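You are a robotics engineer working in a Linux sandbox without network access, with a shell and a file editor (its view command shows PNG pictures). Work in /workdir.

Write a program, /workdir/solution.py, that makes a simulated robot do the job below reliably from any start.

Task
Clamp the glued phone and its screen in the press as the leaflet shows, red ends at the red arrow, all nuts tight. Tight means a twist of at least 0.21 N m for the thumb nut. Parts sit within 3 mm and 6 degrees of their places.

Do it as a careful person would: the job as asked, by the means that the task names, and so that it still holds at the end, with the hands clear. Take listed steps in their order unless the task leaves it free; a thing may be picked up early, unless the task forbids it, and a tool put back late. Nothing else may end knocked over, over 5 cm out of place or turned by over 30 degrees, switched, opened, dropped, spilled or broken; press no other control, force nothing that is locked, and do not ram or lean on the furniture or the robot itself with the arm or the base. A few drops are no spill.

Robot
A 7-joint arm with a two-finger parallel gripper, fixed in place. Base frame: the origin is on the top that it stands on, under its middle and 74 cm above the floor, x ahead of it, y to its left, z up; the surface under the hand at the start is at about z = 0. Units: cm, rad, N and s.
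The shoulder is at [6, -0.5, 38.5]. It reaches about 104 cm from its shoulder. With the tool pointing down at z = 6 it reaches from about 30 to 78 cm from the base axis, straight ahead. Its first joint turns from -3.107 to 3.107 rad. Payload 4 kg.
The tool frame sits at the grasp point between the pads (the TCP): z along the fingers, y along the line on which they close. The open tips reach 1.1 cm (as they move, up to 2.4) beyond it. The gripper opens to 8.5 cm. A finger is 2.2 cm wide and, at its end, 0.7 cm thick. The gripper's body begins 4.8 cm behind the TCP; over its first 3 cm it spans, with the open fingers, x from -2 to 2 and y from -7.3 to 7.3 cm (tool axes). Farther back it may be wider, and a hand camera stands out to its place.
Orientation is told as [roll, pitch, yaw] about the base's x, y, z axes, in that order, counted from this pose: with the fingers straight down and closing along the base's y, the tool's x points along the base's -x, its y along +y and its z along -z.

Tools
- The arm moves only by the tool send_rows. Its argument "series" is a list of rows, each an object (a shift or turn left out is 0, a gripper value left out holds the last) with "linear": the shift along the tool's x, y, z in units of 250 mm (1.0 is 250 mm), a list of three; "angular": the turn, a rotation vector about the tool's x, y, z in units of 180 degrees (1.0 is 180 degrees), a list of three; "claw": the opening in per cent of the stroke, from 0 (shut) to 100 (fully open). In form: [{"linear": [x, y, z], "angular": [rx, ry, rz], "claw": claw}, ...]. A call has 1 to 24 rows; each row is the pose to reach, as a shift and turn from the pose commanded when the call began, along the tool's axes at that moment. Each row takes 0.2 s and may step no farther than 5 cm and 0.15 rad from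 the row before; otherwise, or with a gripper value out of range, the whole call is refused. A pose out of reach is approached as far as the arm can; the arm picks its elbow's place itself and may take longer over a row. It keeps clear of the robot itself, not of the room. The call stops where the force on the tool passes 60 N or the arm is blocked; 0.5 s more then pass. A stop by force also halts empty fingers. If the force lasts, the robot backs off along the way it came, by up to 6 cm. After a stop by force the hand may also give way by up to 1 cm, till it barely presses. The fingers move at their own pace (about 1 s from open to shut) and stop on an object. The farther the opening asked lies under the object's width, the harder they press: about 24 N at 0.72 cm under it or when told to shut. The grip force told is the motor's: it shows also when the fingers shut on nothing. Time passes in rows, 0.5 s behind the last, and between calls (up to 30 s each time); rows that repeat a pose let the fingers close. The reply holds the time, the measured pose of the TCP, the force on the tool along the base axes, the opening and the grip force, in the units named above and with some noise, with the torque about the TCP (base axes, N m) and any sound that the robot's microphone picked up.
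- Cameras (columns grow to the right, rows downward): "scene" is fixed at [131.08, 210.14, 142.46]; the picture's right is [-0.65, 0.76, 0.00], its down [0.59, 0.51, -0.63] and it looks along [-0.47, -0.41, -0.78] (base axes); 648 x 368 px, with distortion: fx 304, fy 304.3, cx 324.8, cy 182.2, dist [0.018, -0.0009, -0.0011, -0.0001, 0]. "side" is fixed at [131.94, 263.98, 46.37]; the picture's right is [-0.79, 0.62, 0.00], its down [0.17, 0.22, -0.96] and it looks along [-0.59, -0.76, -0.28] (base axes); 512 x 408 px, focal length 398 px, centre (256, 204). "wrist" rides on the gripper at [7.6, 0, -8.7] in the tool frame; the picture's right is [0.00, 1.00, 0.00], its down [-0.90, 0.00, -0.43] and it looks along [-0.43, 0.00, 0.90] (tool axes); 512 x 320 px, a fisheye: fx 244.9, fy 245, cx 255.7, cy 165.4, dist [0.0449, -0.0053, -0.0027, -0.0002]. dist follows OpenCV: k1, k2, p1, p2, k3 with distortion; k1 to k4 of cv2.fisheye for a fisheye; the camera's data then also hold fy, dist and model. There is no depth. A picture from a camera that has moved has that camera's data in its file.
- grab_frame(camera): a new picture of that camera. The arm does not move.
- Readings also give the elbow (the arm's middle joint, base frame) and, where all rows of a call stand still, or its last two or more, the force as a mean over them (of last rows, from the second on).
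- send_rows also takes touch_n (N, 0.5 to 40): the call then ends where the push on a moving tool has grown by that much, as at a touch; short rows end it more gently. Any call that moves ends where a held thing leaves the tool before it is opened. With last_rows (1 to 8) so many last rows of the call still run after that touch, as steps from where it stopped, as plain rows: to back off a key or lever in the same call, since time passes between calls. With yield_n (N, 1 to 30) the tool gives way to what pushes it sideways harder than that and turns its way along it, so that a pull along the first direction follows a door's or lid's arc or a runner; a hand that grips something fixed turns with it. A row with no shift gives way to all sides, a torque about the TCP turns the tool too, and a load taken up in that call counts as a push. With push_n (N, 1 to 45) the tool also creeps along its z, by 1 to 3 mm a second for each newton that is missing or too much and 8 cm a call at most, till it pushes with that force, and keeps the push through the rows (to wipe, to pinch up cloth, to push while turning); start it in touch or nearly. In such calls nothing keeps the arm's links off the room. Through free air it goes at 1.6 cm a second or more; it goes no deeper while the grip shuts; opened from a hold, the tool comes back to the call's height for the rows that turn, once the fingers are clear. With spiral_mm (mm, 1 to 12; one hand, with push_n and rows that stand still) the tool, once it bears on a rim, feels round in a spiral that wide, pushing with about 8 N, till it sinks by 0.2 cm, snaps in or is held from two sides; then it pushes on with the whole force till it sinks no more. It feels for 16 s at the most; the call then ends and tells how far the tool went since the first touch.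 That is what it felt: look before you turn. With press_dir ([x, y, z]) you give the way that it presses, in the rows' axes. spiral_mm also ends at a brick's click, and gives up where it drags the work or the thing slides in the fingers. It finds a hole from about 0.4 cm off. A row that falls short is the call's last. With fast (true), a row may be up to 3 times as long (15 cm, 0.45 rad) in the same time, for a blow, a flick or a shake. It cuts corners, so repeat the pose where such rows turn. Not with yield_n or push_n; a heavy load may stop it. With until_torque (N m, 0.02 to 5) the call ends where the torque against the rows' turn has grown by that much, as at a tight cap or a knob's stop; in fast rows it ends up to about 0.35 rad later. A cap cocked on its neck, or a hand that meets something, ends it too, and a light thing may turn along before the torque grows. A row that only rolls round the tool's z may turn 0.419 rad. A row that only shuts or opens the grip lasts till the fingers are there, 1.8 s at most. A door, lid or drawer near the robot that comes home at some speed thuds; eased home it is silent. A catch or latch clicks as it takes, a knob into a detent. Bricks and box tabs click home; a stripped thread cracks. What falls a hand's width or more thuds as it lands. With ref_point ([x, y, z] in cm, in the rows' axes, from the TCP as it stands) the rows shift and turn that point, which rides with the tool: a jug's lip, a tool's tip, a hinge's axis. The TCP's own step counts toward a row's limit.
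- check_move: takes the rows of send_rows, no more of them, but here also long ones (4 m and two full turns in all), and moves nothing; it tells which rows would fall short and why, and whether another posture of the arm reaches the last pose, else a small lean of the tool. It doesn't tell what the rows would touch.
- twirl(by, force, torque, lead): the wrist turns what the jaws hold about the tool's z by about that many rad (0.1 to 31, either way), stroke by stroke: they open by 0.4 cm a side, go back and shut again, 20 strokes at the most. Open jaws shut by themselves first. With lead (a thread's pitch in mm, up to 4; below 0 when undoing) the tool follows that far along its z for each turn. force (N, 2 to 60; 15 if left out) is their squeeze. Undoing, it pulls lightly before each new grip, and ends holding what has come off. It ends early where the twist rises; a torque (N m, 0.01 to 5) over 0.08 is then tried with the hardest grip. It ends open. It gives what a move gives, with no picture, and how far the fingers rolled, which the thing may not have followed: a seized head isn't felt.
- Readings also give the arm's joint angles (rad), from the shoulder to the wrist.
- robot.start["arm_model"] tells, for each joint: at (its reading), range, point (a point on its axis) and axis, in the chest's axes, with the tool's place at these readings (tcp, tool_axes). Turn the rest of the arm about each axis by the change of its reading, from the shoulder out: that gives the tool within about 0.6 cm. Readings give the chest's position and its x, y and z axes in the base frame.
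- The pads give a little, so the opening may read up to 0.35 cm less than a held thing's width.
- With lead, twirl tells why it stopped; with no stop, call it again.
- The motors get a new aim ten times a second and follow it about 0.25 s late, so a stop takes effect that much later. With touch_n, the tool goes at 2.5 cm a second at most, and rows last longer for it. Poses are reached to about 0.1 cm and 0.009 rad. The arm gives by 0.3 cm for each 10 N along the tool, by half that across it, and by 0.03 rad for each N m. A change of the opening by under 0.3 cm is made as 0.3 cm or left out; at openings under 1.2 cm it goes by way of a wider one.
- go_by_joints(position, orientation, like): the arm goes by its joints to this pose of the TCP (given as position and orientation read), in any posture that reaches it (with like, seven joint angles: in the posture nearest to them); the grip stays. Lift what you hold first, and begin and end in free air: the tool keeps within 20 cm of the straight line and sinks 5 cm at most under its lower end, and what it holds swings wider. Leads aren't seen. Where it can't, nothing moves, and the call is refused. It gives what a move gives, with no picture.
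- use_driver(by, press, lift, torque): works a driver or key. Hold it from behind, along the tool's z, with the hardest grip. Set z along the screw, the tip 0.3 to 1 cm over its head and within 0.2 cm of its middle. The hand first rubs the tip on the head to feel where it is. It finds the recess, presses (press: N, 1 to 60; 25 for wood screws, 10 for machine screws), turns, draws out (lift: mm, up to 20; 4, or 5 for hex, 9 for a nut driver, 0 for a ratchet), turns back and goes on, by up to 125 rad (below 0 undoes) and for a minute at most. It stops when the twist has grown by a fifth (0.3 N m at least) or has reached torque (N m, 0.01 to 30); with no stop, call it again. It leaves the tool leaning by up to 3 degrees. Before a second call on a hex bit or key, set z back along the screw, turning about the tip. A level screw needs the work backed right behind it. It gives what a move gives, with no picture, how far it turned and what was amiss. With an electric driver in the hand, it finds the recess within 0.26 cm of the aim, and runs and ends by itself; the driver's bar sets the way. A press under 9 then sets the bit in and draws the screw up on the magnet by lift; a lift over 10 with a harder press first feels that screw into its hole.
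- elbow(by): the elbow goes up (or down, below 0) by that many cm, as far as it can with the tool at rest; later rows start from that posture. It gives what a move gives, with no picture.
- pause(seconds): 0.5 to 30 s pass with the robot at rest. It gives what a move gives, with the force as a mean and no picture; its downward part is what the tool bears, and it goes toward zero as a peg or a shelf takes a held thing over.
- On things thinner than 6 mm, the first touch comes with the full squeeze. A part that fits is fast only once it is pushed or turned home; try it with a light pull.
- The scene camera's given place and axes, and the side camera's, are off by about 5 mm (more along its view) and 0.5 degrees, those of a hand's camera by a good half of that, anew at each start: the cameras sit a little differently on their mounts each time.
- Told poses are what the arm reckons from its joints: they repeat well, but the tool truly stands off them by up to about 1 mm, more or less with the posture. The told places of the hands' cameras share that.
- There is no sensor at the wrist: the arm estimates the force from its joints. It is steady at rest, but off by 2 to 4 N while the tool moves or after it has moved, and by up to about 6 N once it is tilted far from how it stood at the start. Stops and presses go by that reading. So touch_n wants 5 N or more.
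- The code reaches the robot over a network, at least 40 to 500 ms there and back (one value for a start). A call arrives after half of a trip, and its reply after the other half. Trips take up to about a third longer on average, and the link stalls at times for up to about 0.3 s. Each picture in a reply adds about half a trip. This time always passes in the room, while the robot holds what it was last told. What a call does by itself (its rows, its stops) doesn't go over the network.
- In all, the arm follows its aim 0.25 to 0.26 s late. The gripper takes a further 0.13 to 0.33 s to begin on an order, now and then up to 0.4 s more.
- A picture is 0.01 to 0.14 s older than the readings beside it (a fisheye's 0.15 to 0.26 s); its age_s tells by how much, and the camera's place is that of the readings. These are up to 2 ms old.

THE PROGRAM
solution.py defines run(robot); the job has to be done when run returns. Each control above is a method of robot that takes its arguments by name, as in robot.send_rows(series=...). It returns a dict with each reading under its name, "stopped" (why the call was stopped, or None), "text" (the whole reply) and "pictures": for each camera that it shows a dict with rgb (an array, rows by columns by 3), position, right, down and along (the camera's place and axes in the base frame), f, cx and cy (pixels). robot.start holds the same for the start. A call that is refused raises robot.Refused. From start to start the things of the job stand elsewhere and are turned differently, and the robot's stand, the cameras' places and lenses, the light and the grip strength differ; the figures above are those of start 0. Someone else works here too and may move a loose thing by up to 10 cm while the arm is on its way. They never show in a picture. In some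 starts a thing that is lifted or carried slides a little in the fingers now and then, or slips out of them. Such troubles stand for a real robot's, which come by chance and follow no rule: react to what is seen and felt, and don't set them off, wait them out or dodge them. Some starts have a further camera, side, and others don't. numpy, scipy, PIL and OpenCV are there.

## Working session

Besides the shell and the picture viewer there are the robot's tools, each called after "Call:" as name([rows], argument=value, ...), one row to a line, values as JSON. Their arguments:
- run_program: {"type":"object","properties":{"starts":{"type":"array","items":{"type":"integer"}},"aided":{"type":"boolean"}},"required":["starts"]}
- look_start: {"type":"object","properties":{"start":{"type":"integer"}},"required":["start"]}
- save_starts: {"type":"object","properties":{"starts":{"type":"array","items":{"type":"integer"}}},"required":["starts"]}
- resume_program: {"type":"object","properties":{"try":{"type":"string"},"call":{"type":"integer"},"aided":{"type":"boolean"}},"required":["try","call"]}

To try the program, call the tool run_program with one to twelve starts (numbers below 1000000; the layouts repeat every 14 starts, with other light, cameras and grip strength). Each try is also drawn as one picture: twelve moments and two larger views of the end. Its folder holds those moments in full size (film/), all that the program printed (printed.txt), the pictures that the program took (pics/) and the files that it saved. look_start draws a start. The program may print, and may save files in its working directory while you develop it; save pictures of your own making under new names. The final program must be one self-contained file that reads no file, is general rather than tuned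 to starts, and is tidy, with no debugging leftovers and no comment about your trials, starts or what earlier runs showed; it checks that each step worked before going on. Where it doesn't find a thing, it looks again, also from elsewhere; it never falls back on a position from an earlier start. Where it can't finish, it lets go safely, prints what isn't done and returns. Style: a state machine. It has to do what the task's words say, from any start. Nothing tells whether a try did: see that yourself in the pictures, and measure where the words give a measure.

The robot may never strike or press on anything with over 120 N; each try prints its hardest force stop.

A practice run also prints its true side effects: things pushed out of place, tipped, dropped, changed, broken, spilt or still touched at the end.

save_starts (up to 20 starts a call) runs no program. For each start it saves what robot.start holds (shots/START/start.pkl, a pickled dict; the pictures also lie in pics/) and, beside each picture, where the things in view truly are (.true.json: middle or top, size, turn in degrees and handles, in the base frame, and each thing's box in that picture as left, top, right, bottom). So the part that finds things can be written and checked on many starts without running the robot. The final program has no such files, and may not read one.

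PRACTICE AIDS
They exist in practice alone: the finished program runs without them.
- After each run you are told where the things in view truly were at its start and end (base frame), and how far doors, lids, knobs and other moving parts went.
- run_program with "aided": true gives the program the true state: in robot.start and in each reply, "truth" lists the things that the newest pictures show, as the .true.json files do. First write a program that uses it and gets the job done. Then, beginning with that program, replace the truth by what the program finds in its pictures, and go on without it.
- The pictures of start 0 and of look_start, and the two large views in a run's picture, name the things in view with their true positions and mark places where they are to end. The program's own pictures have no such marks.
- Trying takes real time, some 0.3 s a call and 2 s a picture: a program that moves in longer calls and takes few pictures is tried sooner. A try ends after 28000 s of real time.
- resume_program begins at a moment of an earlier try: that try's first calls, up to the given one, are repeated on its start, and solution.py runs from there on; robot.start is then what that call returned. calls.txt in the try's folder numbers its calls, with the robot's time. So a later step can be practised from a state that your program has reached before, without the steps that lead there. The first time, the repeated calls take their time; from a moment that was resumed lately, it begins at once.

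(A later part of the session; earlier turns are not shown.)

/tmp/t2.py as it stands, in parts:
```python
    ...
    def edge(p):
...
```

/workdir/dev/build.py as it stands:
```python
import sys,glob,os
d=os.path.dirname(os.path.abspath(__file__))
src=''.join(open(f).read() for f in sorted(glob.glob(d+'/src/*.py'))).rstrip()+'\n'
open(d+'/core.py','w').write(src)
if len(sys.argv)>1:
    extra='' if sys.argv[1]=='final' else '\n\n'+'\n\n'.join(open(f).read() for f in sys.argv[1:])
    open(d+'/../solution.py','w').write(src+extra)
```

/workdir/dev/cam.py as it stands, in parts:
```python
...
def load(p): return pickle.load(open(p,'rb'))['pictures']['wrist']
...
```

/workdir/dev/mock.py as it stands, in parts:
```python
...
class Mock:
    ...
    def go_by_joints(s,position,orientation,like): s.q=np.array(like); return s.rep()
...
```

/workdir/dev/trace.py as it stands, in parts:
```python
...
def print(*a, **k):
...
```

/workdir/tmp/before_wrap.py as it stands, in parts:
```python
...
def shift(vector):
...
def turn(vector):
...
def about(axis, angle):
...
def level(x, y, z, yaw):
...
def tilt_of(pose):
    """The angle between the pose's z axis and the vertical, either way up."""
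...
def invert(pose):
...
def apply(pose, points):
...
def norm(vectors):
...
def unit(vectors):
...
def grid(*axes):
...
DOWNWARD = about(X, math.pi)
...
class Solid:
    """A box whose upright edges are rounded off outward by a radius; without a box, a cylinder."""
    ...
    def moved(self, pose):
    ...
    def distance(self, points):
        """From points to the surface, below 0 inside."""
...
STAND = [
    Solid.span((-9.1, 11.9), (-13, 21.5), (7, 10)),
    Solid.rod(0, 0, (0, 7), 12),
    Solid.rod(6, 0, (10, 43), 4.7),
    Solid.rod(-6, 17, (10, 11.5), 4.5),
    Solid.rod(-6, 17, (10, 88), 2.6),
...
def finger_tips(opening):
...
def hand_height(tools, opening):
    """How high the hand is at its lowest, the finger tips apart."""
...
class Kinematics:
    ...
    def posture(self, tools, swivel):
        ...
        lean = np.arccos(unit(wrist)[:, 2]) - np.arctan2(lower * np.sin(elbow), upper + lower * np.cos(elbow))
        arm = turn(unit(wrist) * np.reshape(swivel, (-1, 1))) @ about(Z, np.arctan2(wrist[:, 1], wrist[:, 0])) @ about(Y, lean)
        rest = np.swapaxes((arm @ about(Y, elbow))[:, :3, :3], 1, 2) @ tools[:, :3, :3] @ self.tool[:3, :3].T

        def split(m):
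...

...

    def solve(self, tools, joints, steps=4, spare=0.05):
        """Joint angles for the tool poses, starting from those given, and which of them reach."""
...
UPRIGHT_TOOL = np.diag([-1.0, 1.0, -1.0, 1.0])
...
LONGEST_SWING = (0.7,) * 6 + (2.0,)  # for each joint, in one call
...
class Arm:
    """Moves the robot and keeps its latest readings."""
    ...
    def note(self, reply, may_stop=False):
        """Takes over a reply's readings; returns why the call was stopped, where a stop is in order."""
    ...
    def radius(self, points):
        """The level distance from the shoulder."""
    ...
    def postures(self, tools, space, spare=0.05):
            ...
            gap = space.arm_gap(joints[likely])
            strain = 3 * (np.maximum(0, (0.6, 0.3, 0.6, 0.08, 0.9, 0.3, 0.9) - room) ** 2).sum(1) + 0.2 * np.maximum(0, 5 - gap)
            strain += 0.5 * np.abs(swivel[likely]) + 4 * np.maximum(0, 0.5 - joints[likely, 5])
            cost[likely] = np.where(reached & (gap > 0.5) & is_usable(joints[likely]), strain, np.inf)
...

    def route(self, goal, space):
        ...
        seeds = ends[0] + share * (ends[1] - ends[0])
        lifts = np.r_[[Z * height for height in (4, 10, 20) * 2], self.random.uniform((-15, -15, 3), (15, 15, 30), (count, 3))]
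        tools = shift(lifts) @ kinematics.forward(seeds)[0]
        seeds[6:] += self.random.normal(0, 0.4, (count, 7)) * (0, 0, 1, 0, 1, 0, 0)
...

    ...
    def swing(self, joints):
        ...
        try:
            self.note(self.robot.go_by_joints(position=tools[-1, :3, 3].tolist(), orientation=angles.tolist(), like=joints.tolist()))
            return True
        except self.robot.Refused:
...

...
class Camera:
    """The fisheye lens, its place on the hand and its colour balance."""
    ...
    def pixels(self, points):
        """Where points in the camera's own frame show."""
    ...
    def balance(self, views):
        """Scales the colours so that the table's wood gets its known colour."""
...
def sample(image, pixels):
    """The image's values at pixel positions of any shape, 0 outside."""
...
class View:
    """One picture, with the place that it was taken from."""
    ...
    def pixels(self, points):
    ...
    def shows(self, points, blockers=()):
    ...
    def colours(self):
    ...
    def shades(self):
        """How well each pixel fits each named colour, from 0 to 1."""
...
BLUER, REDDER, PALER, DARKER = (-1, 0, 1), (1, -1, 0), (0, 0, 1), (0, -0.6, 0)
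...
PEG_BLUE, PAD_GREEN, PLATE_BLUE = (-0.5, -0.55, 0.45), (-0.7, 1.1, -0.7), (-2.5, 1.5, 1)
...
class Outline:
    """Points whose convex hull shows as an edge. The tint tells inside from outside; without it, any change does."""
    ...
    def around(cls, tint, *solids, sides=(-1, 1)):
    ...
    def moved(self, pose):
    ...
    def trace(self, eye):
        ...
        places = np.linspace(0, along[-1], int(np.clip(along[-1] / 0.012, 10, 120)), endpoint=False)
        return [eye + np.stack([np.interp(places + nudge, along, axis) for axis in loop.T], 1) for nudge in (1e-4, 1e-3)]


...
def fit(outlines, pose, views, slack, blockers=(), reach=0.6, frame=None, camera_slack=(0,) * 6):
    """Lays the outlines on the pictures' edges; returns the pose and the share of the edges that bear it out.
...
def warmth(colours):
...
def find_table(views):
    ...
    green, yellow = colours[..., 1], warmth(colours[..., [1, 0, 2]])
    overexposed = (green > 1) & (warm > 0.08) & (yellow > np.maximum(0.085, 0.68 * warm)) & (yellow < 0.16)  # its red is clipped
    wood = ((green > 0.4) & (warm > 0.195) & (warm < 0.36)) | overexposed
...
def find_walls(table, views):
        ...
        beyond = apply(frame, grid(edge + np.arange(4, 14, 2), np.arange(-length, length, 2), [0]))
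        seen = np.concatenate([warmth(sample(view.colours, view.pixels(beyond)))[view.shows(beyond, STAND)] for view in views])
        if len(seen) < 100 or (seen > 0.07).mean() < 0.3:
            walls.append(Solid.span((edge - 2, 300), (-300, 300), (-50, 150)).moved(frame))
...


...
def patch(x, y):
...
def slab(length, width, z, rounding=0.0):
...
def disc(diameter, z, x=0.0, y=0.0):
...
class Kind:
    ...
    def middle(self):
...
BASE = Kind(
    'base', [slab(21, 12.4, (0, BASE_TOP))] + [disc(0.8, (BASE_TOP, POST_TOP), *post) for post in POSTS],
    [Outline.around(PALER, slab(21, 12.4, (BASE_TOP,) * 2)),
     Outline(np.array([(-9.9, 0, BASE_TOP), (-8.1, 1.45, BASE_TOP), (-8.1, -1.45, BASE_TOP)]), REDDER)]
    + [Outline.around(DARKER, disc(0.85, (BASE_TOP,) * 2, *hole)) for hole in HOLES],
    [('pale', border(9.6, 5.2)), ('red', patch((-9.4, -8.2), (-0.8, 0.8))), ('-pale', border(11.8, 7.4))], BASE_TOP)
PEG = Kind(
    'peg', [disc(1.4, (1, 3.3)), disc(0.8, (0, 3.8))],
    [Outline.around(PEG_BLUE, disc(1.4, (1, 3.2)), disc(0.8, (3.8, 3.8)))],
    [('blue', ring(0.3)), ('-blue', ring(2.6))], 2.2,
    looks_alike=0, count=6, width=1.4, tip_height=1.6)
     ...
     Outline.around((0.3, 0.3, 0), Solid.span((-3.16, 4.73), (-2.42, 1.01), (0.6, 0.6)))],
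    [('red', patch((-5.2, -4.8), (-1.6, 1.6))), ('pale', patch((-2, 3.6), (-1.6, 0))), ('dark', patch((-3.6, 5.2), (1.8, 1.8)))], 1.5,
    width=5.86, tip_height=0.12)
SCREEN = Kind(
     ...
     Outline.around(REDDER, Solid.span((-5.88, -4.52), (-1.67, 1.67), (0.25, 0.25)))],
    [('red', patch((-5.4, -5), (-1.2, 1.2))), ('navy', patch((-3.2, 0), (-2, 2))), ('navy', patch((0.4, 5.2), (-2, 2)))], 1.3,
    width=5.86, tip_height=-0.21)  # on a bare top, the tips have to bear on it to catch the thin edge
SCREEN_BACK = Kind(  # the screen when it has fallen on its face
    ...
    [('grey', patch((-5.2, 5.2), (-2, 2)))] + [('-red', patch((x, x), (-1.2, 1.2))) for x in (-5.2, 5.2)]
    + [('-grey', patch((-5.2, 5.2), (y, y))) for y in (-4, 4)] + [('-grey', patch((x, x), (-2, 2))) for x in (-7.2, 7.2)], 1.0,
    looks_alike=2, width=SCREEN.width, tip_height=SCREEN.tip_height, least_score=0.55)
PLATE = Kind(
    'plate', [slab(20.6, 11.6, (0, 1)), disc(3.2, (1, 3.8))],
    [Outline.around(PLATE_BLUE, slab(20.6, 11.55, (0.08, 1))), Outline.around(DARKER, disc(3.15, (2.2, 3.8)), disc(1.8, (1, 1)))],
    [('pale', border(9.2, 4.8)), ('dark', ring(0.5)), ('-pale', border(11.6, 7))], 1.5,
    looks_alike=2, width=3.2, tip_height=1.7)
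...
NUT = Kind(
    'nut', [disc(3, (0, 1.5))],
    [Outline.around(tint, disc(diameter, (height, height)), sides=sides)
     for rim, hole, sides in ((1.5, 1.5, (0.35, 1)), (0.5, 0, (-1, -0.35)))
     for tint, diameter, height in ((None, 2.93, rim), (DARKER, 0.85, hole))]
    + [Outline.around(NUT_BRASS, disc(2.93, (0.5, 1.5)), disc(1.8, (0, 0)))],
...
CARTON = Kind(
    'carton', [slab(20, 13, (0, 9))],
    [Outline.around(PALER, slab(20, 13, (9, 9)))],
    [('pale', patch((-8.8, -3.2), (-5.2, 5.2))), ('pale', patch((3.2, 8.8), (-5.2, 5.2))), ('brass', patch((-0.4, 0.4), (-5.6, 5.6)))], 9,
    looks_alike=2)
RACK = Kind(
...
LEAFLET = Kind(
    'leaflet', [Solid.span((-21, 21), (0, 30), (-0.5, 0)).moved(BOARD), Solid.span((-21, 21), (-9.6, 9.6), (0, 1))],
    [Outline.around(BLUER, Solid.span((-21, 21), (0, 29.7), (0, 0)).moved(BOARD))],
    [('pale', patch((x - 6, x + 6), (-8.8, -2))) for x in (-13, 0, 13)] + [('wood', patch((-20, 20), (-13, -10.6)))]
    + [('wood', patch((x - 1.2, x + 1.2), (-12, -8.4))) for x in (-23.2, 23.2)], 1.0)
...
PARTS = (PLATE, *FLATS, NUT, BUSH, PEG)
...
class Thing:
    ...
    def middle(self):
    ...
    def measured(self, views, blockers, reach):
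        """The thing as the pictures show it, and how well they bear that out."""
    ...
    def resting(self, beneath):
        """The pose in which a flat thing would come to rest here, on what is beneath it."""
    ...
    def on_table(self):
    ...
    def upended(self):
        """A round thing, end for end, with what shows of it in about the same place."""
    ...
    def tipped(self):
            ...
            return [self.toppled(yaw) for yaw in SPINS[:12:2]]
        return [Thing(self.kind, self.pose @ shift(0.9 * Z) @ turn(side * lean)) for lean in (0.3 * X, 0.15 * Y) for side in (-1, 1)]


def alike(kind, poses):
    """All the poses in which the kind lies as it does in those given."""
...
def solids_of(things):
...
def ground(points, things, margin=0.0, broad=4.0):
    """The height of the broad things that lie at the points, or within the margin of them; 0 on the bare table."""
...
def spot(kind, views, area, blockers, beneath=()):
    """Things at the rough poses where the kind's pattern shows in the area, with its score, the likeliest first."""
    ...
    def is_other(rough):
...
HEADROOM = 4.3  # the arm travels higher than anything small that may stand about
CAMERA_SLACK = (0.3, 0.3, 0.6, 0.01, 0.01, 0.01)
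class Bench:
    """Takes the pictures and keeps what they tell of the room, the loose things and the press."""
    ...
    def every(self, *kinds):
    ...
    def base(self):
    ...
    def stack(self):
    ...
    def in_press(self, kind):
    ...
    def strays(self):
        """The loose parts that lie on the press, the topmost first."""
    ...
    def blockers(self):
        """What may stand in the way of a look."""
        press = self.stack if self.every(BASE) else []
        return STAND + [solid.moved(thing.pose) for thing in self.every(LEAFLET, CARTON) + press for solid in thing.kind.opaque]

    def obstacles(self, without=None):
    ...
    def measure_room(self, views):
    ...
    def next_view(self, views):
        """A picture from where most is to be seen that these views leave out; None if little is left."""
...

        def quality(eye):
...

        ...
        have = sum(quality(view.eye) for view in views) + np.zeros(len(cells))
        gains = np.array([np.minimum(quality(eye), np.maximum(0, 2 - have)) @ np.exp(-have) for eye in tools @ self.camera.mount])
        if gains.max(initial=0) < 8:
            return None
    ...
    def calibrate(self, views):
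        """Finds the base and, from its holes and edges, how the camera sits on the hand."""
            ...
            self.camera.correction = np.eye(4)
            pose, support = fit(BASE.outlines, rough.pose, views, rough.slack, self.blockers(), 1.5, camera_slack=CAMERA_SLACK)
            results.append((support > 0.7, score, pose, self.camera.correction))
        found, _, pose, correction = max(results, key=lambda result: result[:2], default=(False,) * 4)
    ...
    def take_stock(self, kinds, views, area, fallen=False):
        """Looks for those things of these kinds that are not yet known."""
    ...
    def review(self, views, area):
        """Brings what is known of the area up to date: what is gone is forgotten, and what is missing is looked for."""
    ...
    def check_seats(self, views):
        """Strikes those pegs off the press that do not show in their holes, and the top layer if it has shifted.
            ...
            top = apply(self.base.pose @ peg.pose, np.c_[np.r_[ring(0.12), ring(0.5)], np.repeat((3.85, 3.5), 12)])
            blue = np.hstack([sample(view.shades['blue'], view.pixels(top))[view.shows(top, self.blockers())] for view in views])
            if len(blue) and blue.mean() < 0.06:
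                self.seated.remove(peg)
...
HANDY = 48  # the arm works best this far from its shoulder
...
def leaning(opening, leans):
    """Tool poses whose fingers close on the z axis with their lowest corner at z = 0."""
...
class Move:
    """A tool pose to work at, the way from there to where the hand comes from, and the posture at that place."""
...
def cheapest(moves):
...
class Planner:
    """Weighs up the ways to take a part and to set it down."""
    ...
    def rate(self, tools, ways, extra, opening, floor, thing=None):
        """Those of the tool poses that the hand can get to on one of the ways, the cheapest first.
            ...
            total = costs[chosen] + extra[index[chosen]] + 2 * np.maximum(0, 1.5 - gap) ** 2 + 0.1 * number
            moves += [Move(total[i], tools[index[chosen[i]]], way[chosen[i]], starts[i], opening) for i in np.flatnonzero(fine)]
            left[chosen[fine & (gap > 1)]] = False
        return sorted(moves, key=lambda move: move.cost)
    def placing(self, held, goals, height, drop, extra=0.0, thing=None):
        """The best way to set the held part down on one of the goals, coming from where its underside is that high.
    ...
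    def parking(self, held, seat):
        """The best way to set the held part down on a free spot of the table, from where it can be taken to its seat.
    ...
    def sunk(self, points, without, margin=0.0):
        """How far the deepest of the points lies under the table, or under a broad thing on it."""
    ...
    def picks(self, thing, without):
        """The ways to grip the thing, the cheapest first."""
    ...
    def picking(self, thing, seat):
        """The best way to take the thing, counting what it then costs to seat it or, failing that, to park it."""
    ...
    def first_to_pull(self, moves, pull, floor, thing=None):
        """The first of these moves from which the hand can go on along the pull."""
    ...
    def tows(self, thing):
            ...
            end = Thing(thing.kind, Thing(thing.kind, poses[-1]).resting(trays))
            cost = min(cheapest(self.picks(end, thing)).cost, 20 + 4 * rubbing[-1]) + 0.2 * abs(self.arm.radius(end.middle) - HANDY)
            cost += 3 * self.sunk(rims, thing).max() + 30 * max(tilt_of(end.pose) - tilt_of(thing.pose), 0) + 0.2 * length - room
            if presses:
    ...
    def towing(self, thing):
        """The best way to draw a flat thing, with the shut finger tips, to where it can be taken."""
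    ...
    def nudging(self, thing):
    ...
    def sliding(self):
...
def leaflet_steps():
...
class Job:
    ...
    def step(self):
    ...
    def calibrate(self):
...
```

```bash
cd /workdir && cp -r dev/src dev/src_ctx11b && cat > tmp/wrap.py <<'EOF'
import glob
F={f.split('/')[-1][:2]:f for f in glob.glob('dev/src/*.py')}
L={k:open(f).read().split('\n') for k,f in F.items()}
E={}
def put(key,text):
    k,n=key.split(':'); old=L[k][int(n)-1]; pad=old[:len(old)-len(old.lstrip())]
    E[k,int(n)-1]='\n'.join(pad+l if l else l for l in text.split('\n'))
put('20:83',"""arm = turn(unit(wrist) * np.reshape(swivel, (-1, 1))) @ about(Z, np.arctan2(wrist[:, 1], wrist[:, 0]))
arm = arm @ about(Y, lean)""")
put('20:87',"""bend = np.arccos(np.clip(m[:, 2, 2], -1, 1))
return np.arctan2(m[:, 1, 2], m[:, 0, 2]), bend, np.arctan2(m[:, 2, 1], -m[:, 2, 0])""")
put('20:108',"""flange = tools[..., :3, 3] - 18 * tools[..., :3, 2]
knots = np.stack([points[..., 1, :], points[..., 3, :], points[..., 5, :], flange], -2)""")
put('20:140',"""large = [solid for solid in self.solids if max(solid.half) > 1.2]
return np.min([(solid.distance(beads) - radii).min(-1) for solid in large], axis=0)""")
put('30:25',"""rotation = turn(Rotation.from_euler('xyz', reply['orientation']).as_rotvec())
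self.pose = shift(reply['position']) @ rotation @ UPRIGHT_TOOL""")
put('30:70','"""Draws something heavy along, in short strokes; one more makes up for what the arm gives under the load."""')
put('30:109',"""strain = 3 * (np.maximum(0, (0.6, 0.3, 0.6, 0.08, 0.9, 0.3, 0.9) - room) ** 2).sum(1)
strain += 0.2 * np.maximum(0, 5 - gap)""")
put('30:122',"""lifts = np.r_[[Z * height for height in (4, 10, 20) * 2],
              self.random.uniform((-15, -15, 3), (15, 15, 30), (count, 3))]""")
put('30:153',"""self.note(self.robot.go_by_joints(position=tools[-1, :3, 3].tolist(), orientation=angles.tolist(),
                                  like=joints.tolist()))""")
put('30:161','"""Bends the wrist, which rows may leave bent the wrong way, back to its usual side; rises to get the room."""')
put('30:180',"""for joints in np.linspace(start, end, int((np.abs(end - start) / LONGEST_SWING).max()) + 2)[1:]]""")
put('40:46',"""circle = np.zeros(self.size[::-1], np.uint8)
cv2.circle(circle, self.centre.astype(int).tolist(), int(1.1 * self.focal[0]), 1, -1)""")
put('40:55',"""mask = np.float32(~hidden).reshape(self.size[1] // 2, -1)
mask = cv2.resize(mask, self.size.tolist(), interpolation=cv2.INTER_NEAREST)""")
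put('40:63',"""is_brown = np.abs(2 * green - red - blue) < 0.4 * (red - blue)
wood = colours[(warmth > 0.19) & (warmth < 0.42) & is_brown & (red > 60)]""")
put('45:34',"""return [eye + np.stack([np.interp(places + nudge, along, axis) for axis in loop.T], 1)
        for nudge in (1e-4, 1e-3)]""")
put('45:58',"""summit = 0.25 * (after - before) / np.maximum(2 * peak - before - after, 1e-6)
offset = offsets[best + 3] + np.clip(summit, -0.3, 0.3)""")
put('45:60',"""edge = pixels + offset[:, None] * normals
found = np.c_[apply(invert(pose), points), normals, edge, clear, np.full(len(clear), index)]""")
put('45:101',"""gram = slopes.T * weights @ slopes + np.eye(len(unknowns))
change = -np.linalg.solve(gram, slopes.T @ (weights * miss) + unknowns)""")
put('50:25',"""overexposed = (green > 1) & (warm > 0.08) & (yellow > np.maximum(0.085, 0.68 * warm)) & (yellow < 0.16)""")
put('50:50',"""seen = np.concatenate([warmth(sample(view.colours, view.pixels(beyond)))[view.shows(beyond, STAND)]
                       for view in views])""")
put('55:76',"""[('red', patch((-5.2, -4.8), (-1.6, 1.6))), ('pale', patch((-2, 3.6), (-1.6, 0))),
 ('dark', patch((-3.6, 5.2), (1.8, 1.8)))], 1.5,""")
put('55:82',"""[('red', patch((-5.4, -5), (-1.2, 1.2))), ('navy', patch((-3.2, 0), (-2, 2))),
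 ('navy', patch((0.4, 5.2), (-2, 2)))], 1.3,""")
put('55:87',"""+ [('-grey', patch((-5.2, 5.2), (y, y))) for y in (-4, 4)]
+ [('-grey', patch((x, x), (-2, 2))) for x in (-7.2, 7.2)], 1.0,""")
put('55:91',"""[Outline.around(PLATE_BLUE, slab(20.6, 11.55, (0.08, 1))),
 Outline.around(DARKER, disc(3.15, (2.2, 3.8)), disc(1.8, (1, 1)))],""")
put('55:110',"""[('pale', patch((-8.8, -3.2), (-5.2, 5.2))), ('pale', patch((3.2, 8.8), (-5.2, 5.2))),
 ('brass', patch((-0.4, 0.4), (-5.6, 5.6)))], 9,""")
put('55:198',"""heights = ground(apply(stance, spots), beneath, broad=1.8)
slope_x, slope_y, height = linprog(Z, -spots, -heights, bounds=(None, None)).x""")
put('55:223',"""height = 3 if kind.is_round else 1.4
return other.kind is kind and norm(off[:2]) < 0.9 * max(kind.width, 1) and abs(off[2]) < height""")
put('55:227',"""length = 4.72 if self.kind is PEG else 2 * self.kind.middle[2]
return Thing(self.kind, self.pose @ shift(Z * length) @ about(X, math.pi))""")
put('55:230','"""A flat thing, turned over and raised on one end, so that it falls back here the other way up."""')
put('55:237',"""stance = level(x, y, floor + self.kind.width / 2, yaw)
return Thing(self.kind, stance @ about(Y, math.pi / 2) @ shift(-self.kind.middle))""")
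put('55:240','"""Other ways in which the thing may lie here: on its side if it is round, else propped on an edge."""')
put('55:243',"""return [Thing(self.kind, self.pose @ shift(0.9 * Z) @ turn(side * lean))
        for lean in (0.3 * X, 0.15 * Y) for side in (-1, 1)]""")
put('55:317',"""roughs = [pair for pair in spot(kind, views, area, blockers, others * fallen) if not is_other(pair[0])]""")
put('55:322',"""fits = [guess.measured(near, blockers, reach) for guess in rough.tipped()]
tipped, other = max(fits, key=lambda pair: pair[1])""")
put('60:38',"""parts = [part for part in self.every(*PARTS) if ground(part.middle, [self.base]) > 0]
return sorted(parts, key=lambda part: -part.middle[2])""")
put('60:49',"""return STAND + [solid.moved(thing.pose)
                for thing in self.every(LEAFLET, CARTON) + press for solid in thing.kind.opaque]""")
put('60:115',"""is_top = (self.table.distance(cells) < 3) & (STAND[1].distance(cells) > 1)
cells = cells[is_top & (norm(cells - shoulder) < 110)]""")
put('60:126',"""radius, azimuth, yaw, pitch = grid((32, 46, 60, 72), np.arange(-2.1, 2.2, 0.3), range(-2, 3),
                                   (0, 0.45, -0.45)).T""")
put('60:127',"""places = shift(shoulder + 34 * Z) @ about(Z, azimuth) @ shift(np.outer(radius, X))
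tools = places @ about(Z, yaw) @ DOWNWARD @ about(Y, pitch)""")
put('60:132',"""gains = np.array([np.minimum(quality(eye), np.maximum(0, 2 - have)) @ np.exp(-have)
                  for eye in tools @ self.camera.mount])""")
put('60:144',"""pose, support = fit(BASE.outlines, rough.pose, views, rough.slack, self.blockers(), 1.5,
                    camera_slack=CAMERA_SLACK)""")
put('60:157',"""uncovered = [part for part in self.stack if all((part.pose != low.pose).any() for low in covered)]
others = self.things + uncovered""")
put('60:164',"""known = self.things + self.seated + [self.held] * bool(self.held)
return kind.count - sum(thing.kind.name == kind.name for thing in known)""")
put('60:169',"""shown = (view.shows(thing.middle + Z, self.blockers()) for view in views)
return area.distance(thing.middle) < 0 and any(shown)""")
put('60:189',"""blue = np.hstack([sample(view.shades['blue'], view.pixels(top))[view.shows(top, self.blockers())]
                  for view in views])""")
put('60:210',"""slack = 0.3, 0.3, 0.04, 0.002, 0.002, 0.03
pose, other = fit(thing.kind.outlines, thing.resting(beneath), views, slack, blockers, 0.4)""")
put('70:8',"HOOK_GAPS = (2.0, 3.0)  # so far behind a pad's edge the finger tips come down to hook it: farther if they lean much")
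put('70:17','"""Straight ways to a part and back: between the hand\'s axis and the vertical, or bent away from the stand."""')
put('70:58','"""Places where the shut finger tips can draw a flat thing, and which way its edge faces if they hook behind that.')
put('70:104',"""kinematics, spare = self.arm.kinematics, 0.05 if thing else 0.02  # a part still to be measured needs leeway""")
put('70:109',"""is_high = hand_height(tools, opening) > floor + 1.2
index = np.flatnonzero(np.isfinite(extra) & is_high & (tools[:, 2, 2] < -0.4))""")
put('70:125',"""moves += [Move(total[i], tools[index[chosen[i]]], way[chosen[i]], starts[i], opening)
          for i in np.flatnonzero(fine)]""")
put('70:136',"""tips = apply(tools, finger_tips(kind.width))[..., 2].min(1)
lowest = np.minimum(tips + 0.1, hand_height(tools, opening) - 1.3)""")
put('70:162',"""crowding = np.where(room > 0.8, 0.4 * np.maximum(0, 4 - room), np.inf)
costs = 0.04 * norm(spots - self.arm.pose[:3, 3])[:, None] + crowding""")
put('70:172',"""choices = [alike(kind, poses) for poses in (standing.pose, lying, standing.upended().pose)]
extra = extra.min()""")
put('70:176',"""moves = (self.placing(held, goals, HEADROOM + 2.2, drop, extra) for goals in choices)
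move = next(filter(None, moves), Move())""")
put('70:179',"""retaking = 0 if parked.will_fall_over else min(self.picking(parked.on_table(), seat).cost, 40)
move.cost = move.cost / 3 + retaking""")
put('70:200',"""costs = awkward + extra + stubbing
moves += self.rate(tools, ways, costs, kind.width + spare, thing.underside, without)""")
put('70:247',"""cost = min(cheapest(self.picks(end, thing)).cost, 20 + 4 * rubbing[-1])
cost += 0.2 * abs(self.arm.radius(end.middle) - HANDY) + 0.2 * length - room""")
put('70:248',"""cost += 3 * self.sunk(rims, thing).max() + 30 * max(tilt_of(end.pose) - tilt_of(thing.pose), 0)""")
put('70:254',"""stubbing = self.sunk(np.r_[track, track + gap * outward] - 0.85 * Z, thing)
risk = 100 * stubbing + 0.3 * length * rubbing.mean()""")
put('70:275',"""places = level(*thing.middle[:2], floor + 0.2, 0) @ about(Z, spin) @ shift(np.outer(aside, X))
tools = places @ leaning(thing.kind.width, lean)""")
put('70:279',"""track = thing.middle + np.multiply.outer((0.4, 1), pulls)
room = np.min([solid.distance(track) for solid in solids], axis=0).sum(0)""")
put('70:280',"""drawn = (self.first_to_pull(moves, pull, floor, thing) for pull in pulls[np.argsort(-room)[:8]])
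return next(filter(None, drawn), Move())""")
put('70:283','"""The best way to slide the press by its plate\'s knob, if the upright hand does not reach all its posts."""')
put('70:291',"""board = base.solids[0]
solids = [STAND[1]] + solids_of([thing for thing in self.bench.things if thing is not base])""")
put('80:183',"""is_covered = bench.in_press(PLATE) and not bench.in_press(NUT)
return self.reopen if is_lost and is_covered and self.may_reopen else self.choose""")
put('80:193','"""Backs away from where something went wrong. What the hand holds is tried again or, in turn, set aside."""')
put('80:209','"""Looks closely at a place in doubt, from three sides. If that is the press, its parts are checked."""')
put('80:249',"""parts = bench.every(self.step.kind)
return self.fetch(sorted(parts, key=lambda part: abs(self.arm.radius(part.middle) - HANDY)))""")
put('80:252','"""Plans to take the first of the parts that lies well for it or, failing that, to draw one elsewhere."""')
put('80:392','"""Checks that the part has stayed in its seat. Before a pad or the plate goes on, all is to be checked."""')
put('80:405','"""Slides the press a little, by the plate\'s knob: where it stands, the hand has no room to turn a nut."""')
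put('80:428',"""slack = 0.05, 0.05, 0.4, 0, 0, 0
fits = [fit(NUT.outlines[:1], base.pose @ shift(place + height * Z), [view], slack, reach=0.5)""")
put('80:436','"""Looks at the nut that is being turned. A fresh one that stays out of sight is to be found and put on anew."""')
put('80:465','"""Runs a fresh nut down to a little over its bush; in a round of tightening, gives a nut two turns at most.')
for (k,n),t in E.items(): L[k][n]=t
for k,f in F.items(): open(f,'w').write('\n'.join(L[k]))
EOF
python3 tmp/wrap.py; python3 dev/build.py final; python3 tmp/lint.py; awk 'length>120 {print FILENAME":"FNR":"$0}' dev/src/*.py; diff tmp/before_wrap.py solution.py | grep -c '^[<>]'
```

```text
once: ['__bool__']
undefined: set()
2294 lines; >120: 0 >130: 0 max 120
208
```

```bash
cd /workdir && cat > tmp/q36.py <<'EOF'
import sys; sys.path.insert(0,'tmp')
from p6 import *
import importlib.util
spec=importlib.util.spec_from_file_location('old','tmp/before_wrap.py'); old=importlib.util.module_from_spec(spec); sys.modules['old']=old; spec.loader.exec_module(old)
import core
def world(M,run,i,n):
    L=pickle.load(open(f'runs/{run}/views.pkl','rb'))['views']; cam=M.Camera(L[0]['picture'],L[0]['tool']); cam.correction=L[-1]['correction']
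    V=[M.View(cam,e['picture'],e['tool'],e['opening']) for e in L]; cam.balance(V[:3])
    K={k.name+'_back'*(k is M.SCREEN_BACK):k for k in M.FIXTURES+M.PARTS}
    arm=M.Arm(Mock(n)); b=M.Bench(arm); b.camera=cam; b.measure_room(V[:8]); e=L[i]
    b.things=[M.Thing(K[k],p) for k,p in e['things']]; b.seated=[M.Thing(K[k],p) for k,p in e['seated']]
    return L,V,b,arm,M.Planner(arm,b)
for M in (old,core):
    out=[]; L,V,b,arm,pl=world(M,'030_start104',20,6)
    out.append(f(b.table.half)); out.append(len(b.walls))
    nut=b.every(M.NUT)[0]; m=pl.nudging(nut); out.append((f(m.cost),f(m.pull)))
    m=pl.picking(nut,M.leaflet_steps()[-1].seat); out.append(f(m.cost))
    held=M.Thing(M.NUT,M.invert(m.tool)@nut.pose); out.append(f(pl.parking(held,M.leaflet_steps()[-1].seat).cost))
    out.append([f(t.middle) for t in nut.tipped()[:1]+b.every(M.PAD)[0].tipped()[:1]+[nut.upended()]])
    keep=b.things; b.things=b.every(*M.FIXTURES); b.take_stock((M.PHONE,M.BUSH),V[:15],b.table,fallen=True); out.append([f(t.middle) for t in b.things[5:]]); b.things=keep
    out.append(f(b.next_view(V[:3]).tool[:3,3]) if 0 else 0)
    b.calibrate(V[11:15]); out.append(f(b.base.pose[:3,3],3)); out.append(len(b.strays()))
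    L,V,b,arm,pl=world(M,'030_start104',130,6); m=pl.sliding(); out.append((f(m.cost),f(m.pull)))
    b.review(V[131:132],M.Solid(M.shift(b.base.middle),(22,22,20))); b.check_seats(V[131:132]); out.append((len(b.things),len(b.seated)))
    L,V,b,arm,pl=world(M,'029_start95',82,11); m=pl.towing(max(b.every(M.PAD),key=lambda t:t.middle[0])); out.append((f(m.cost),f(m.pull)))
    print(out)
EOF
./py tmp/q36.py
```

```text
[[41.54, 69.29, 0.0], 2, (0.0, [1.75, -3.03, 0.0]), 2.04, 2.55, [[57.84, 7.28, 1.47], [22.95, 32.13, 2.28], [57.84, 7.28, 0.72]], [[22.47, 11.35, 1.56], [59.84, -15.61, 0.68], [67.98, -36.7, 0.69], [66.47, -31.99, 0.69], [63.4, -27.21, 0.7]], 0, [37.575, -1.981, 0.0], 0, (0.13, [2.9, -2.9, 0.0]), (11, 7), (7.61, [-8.83, -5.1, 0.0])]
[[41.54, 69.29, 0.0], 2, (0.0, [1.75, -3.03, 0.0]), 2.04, 2.55, [[57.84, 7.28, 1.47], [22.95, 32.13, 2.28], [57.84, 7.28, 0.72]], [[22.47, 11.35, 1.56], [59.84, -15.61, 0.68], [67.98, -36.7, 0.69], [66.47, -31.99, 0.69], [63.4, -27.21, 0.7]], 0, [37.575, -1.981, 0.0], 0, (0.13, [2.9, -2.9, 0.0]), (11, 7), (7.61, [-8.83, -5.1, 0.0])]
```

```bash
cd /workdir && python3 dev/build.py final && cp solution.py dev/final_v1.py && cp -r dev/src dev/src_ctx11c; md5sum solution.py; tail -5 solution.py
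```

```text
5c04e2b3041396112b9e31bdc6537cbd  solution.py
        print('Not done:', ', '.join(left + ['the final check']) + '.')


def run(robot):
    Job(robot).run()
```

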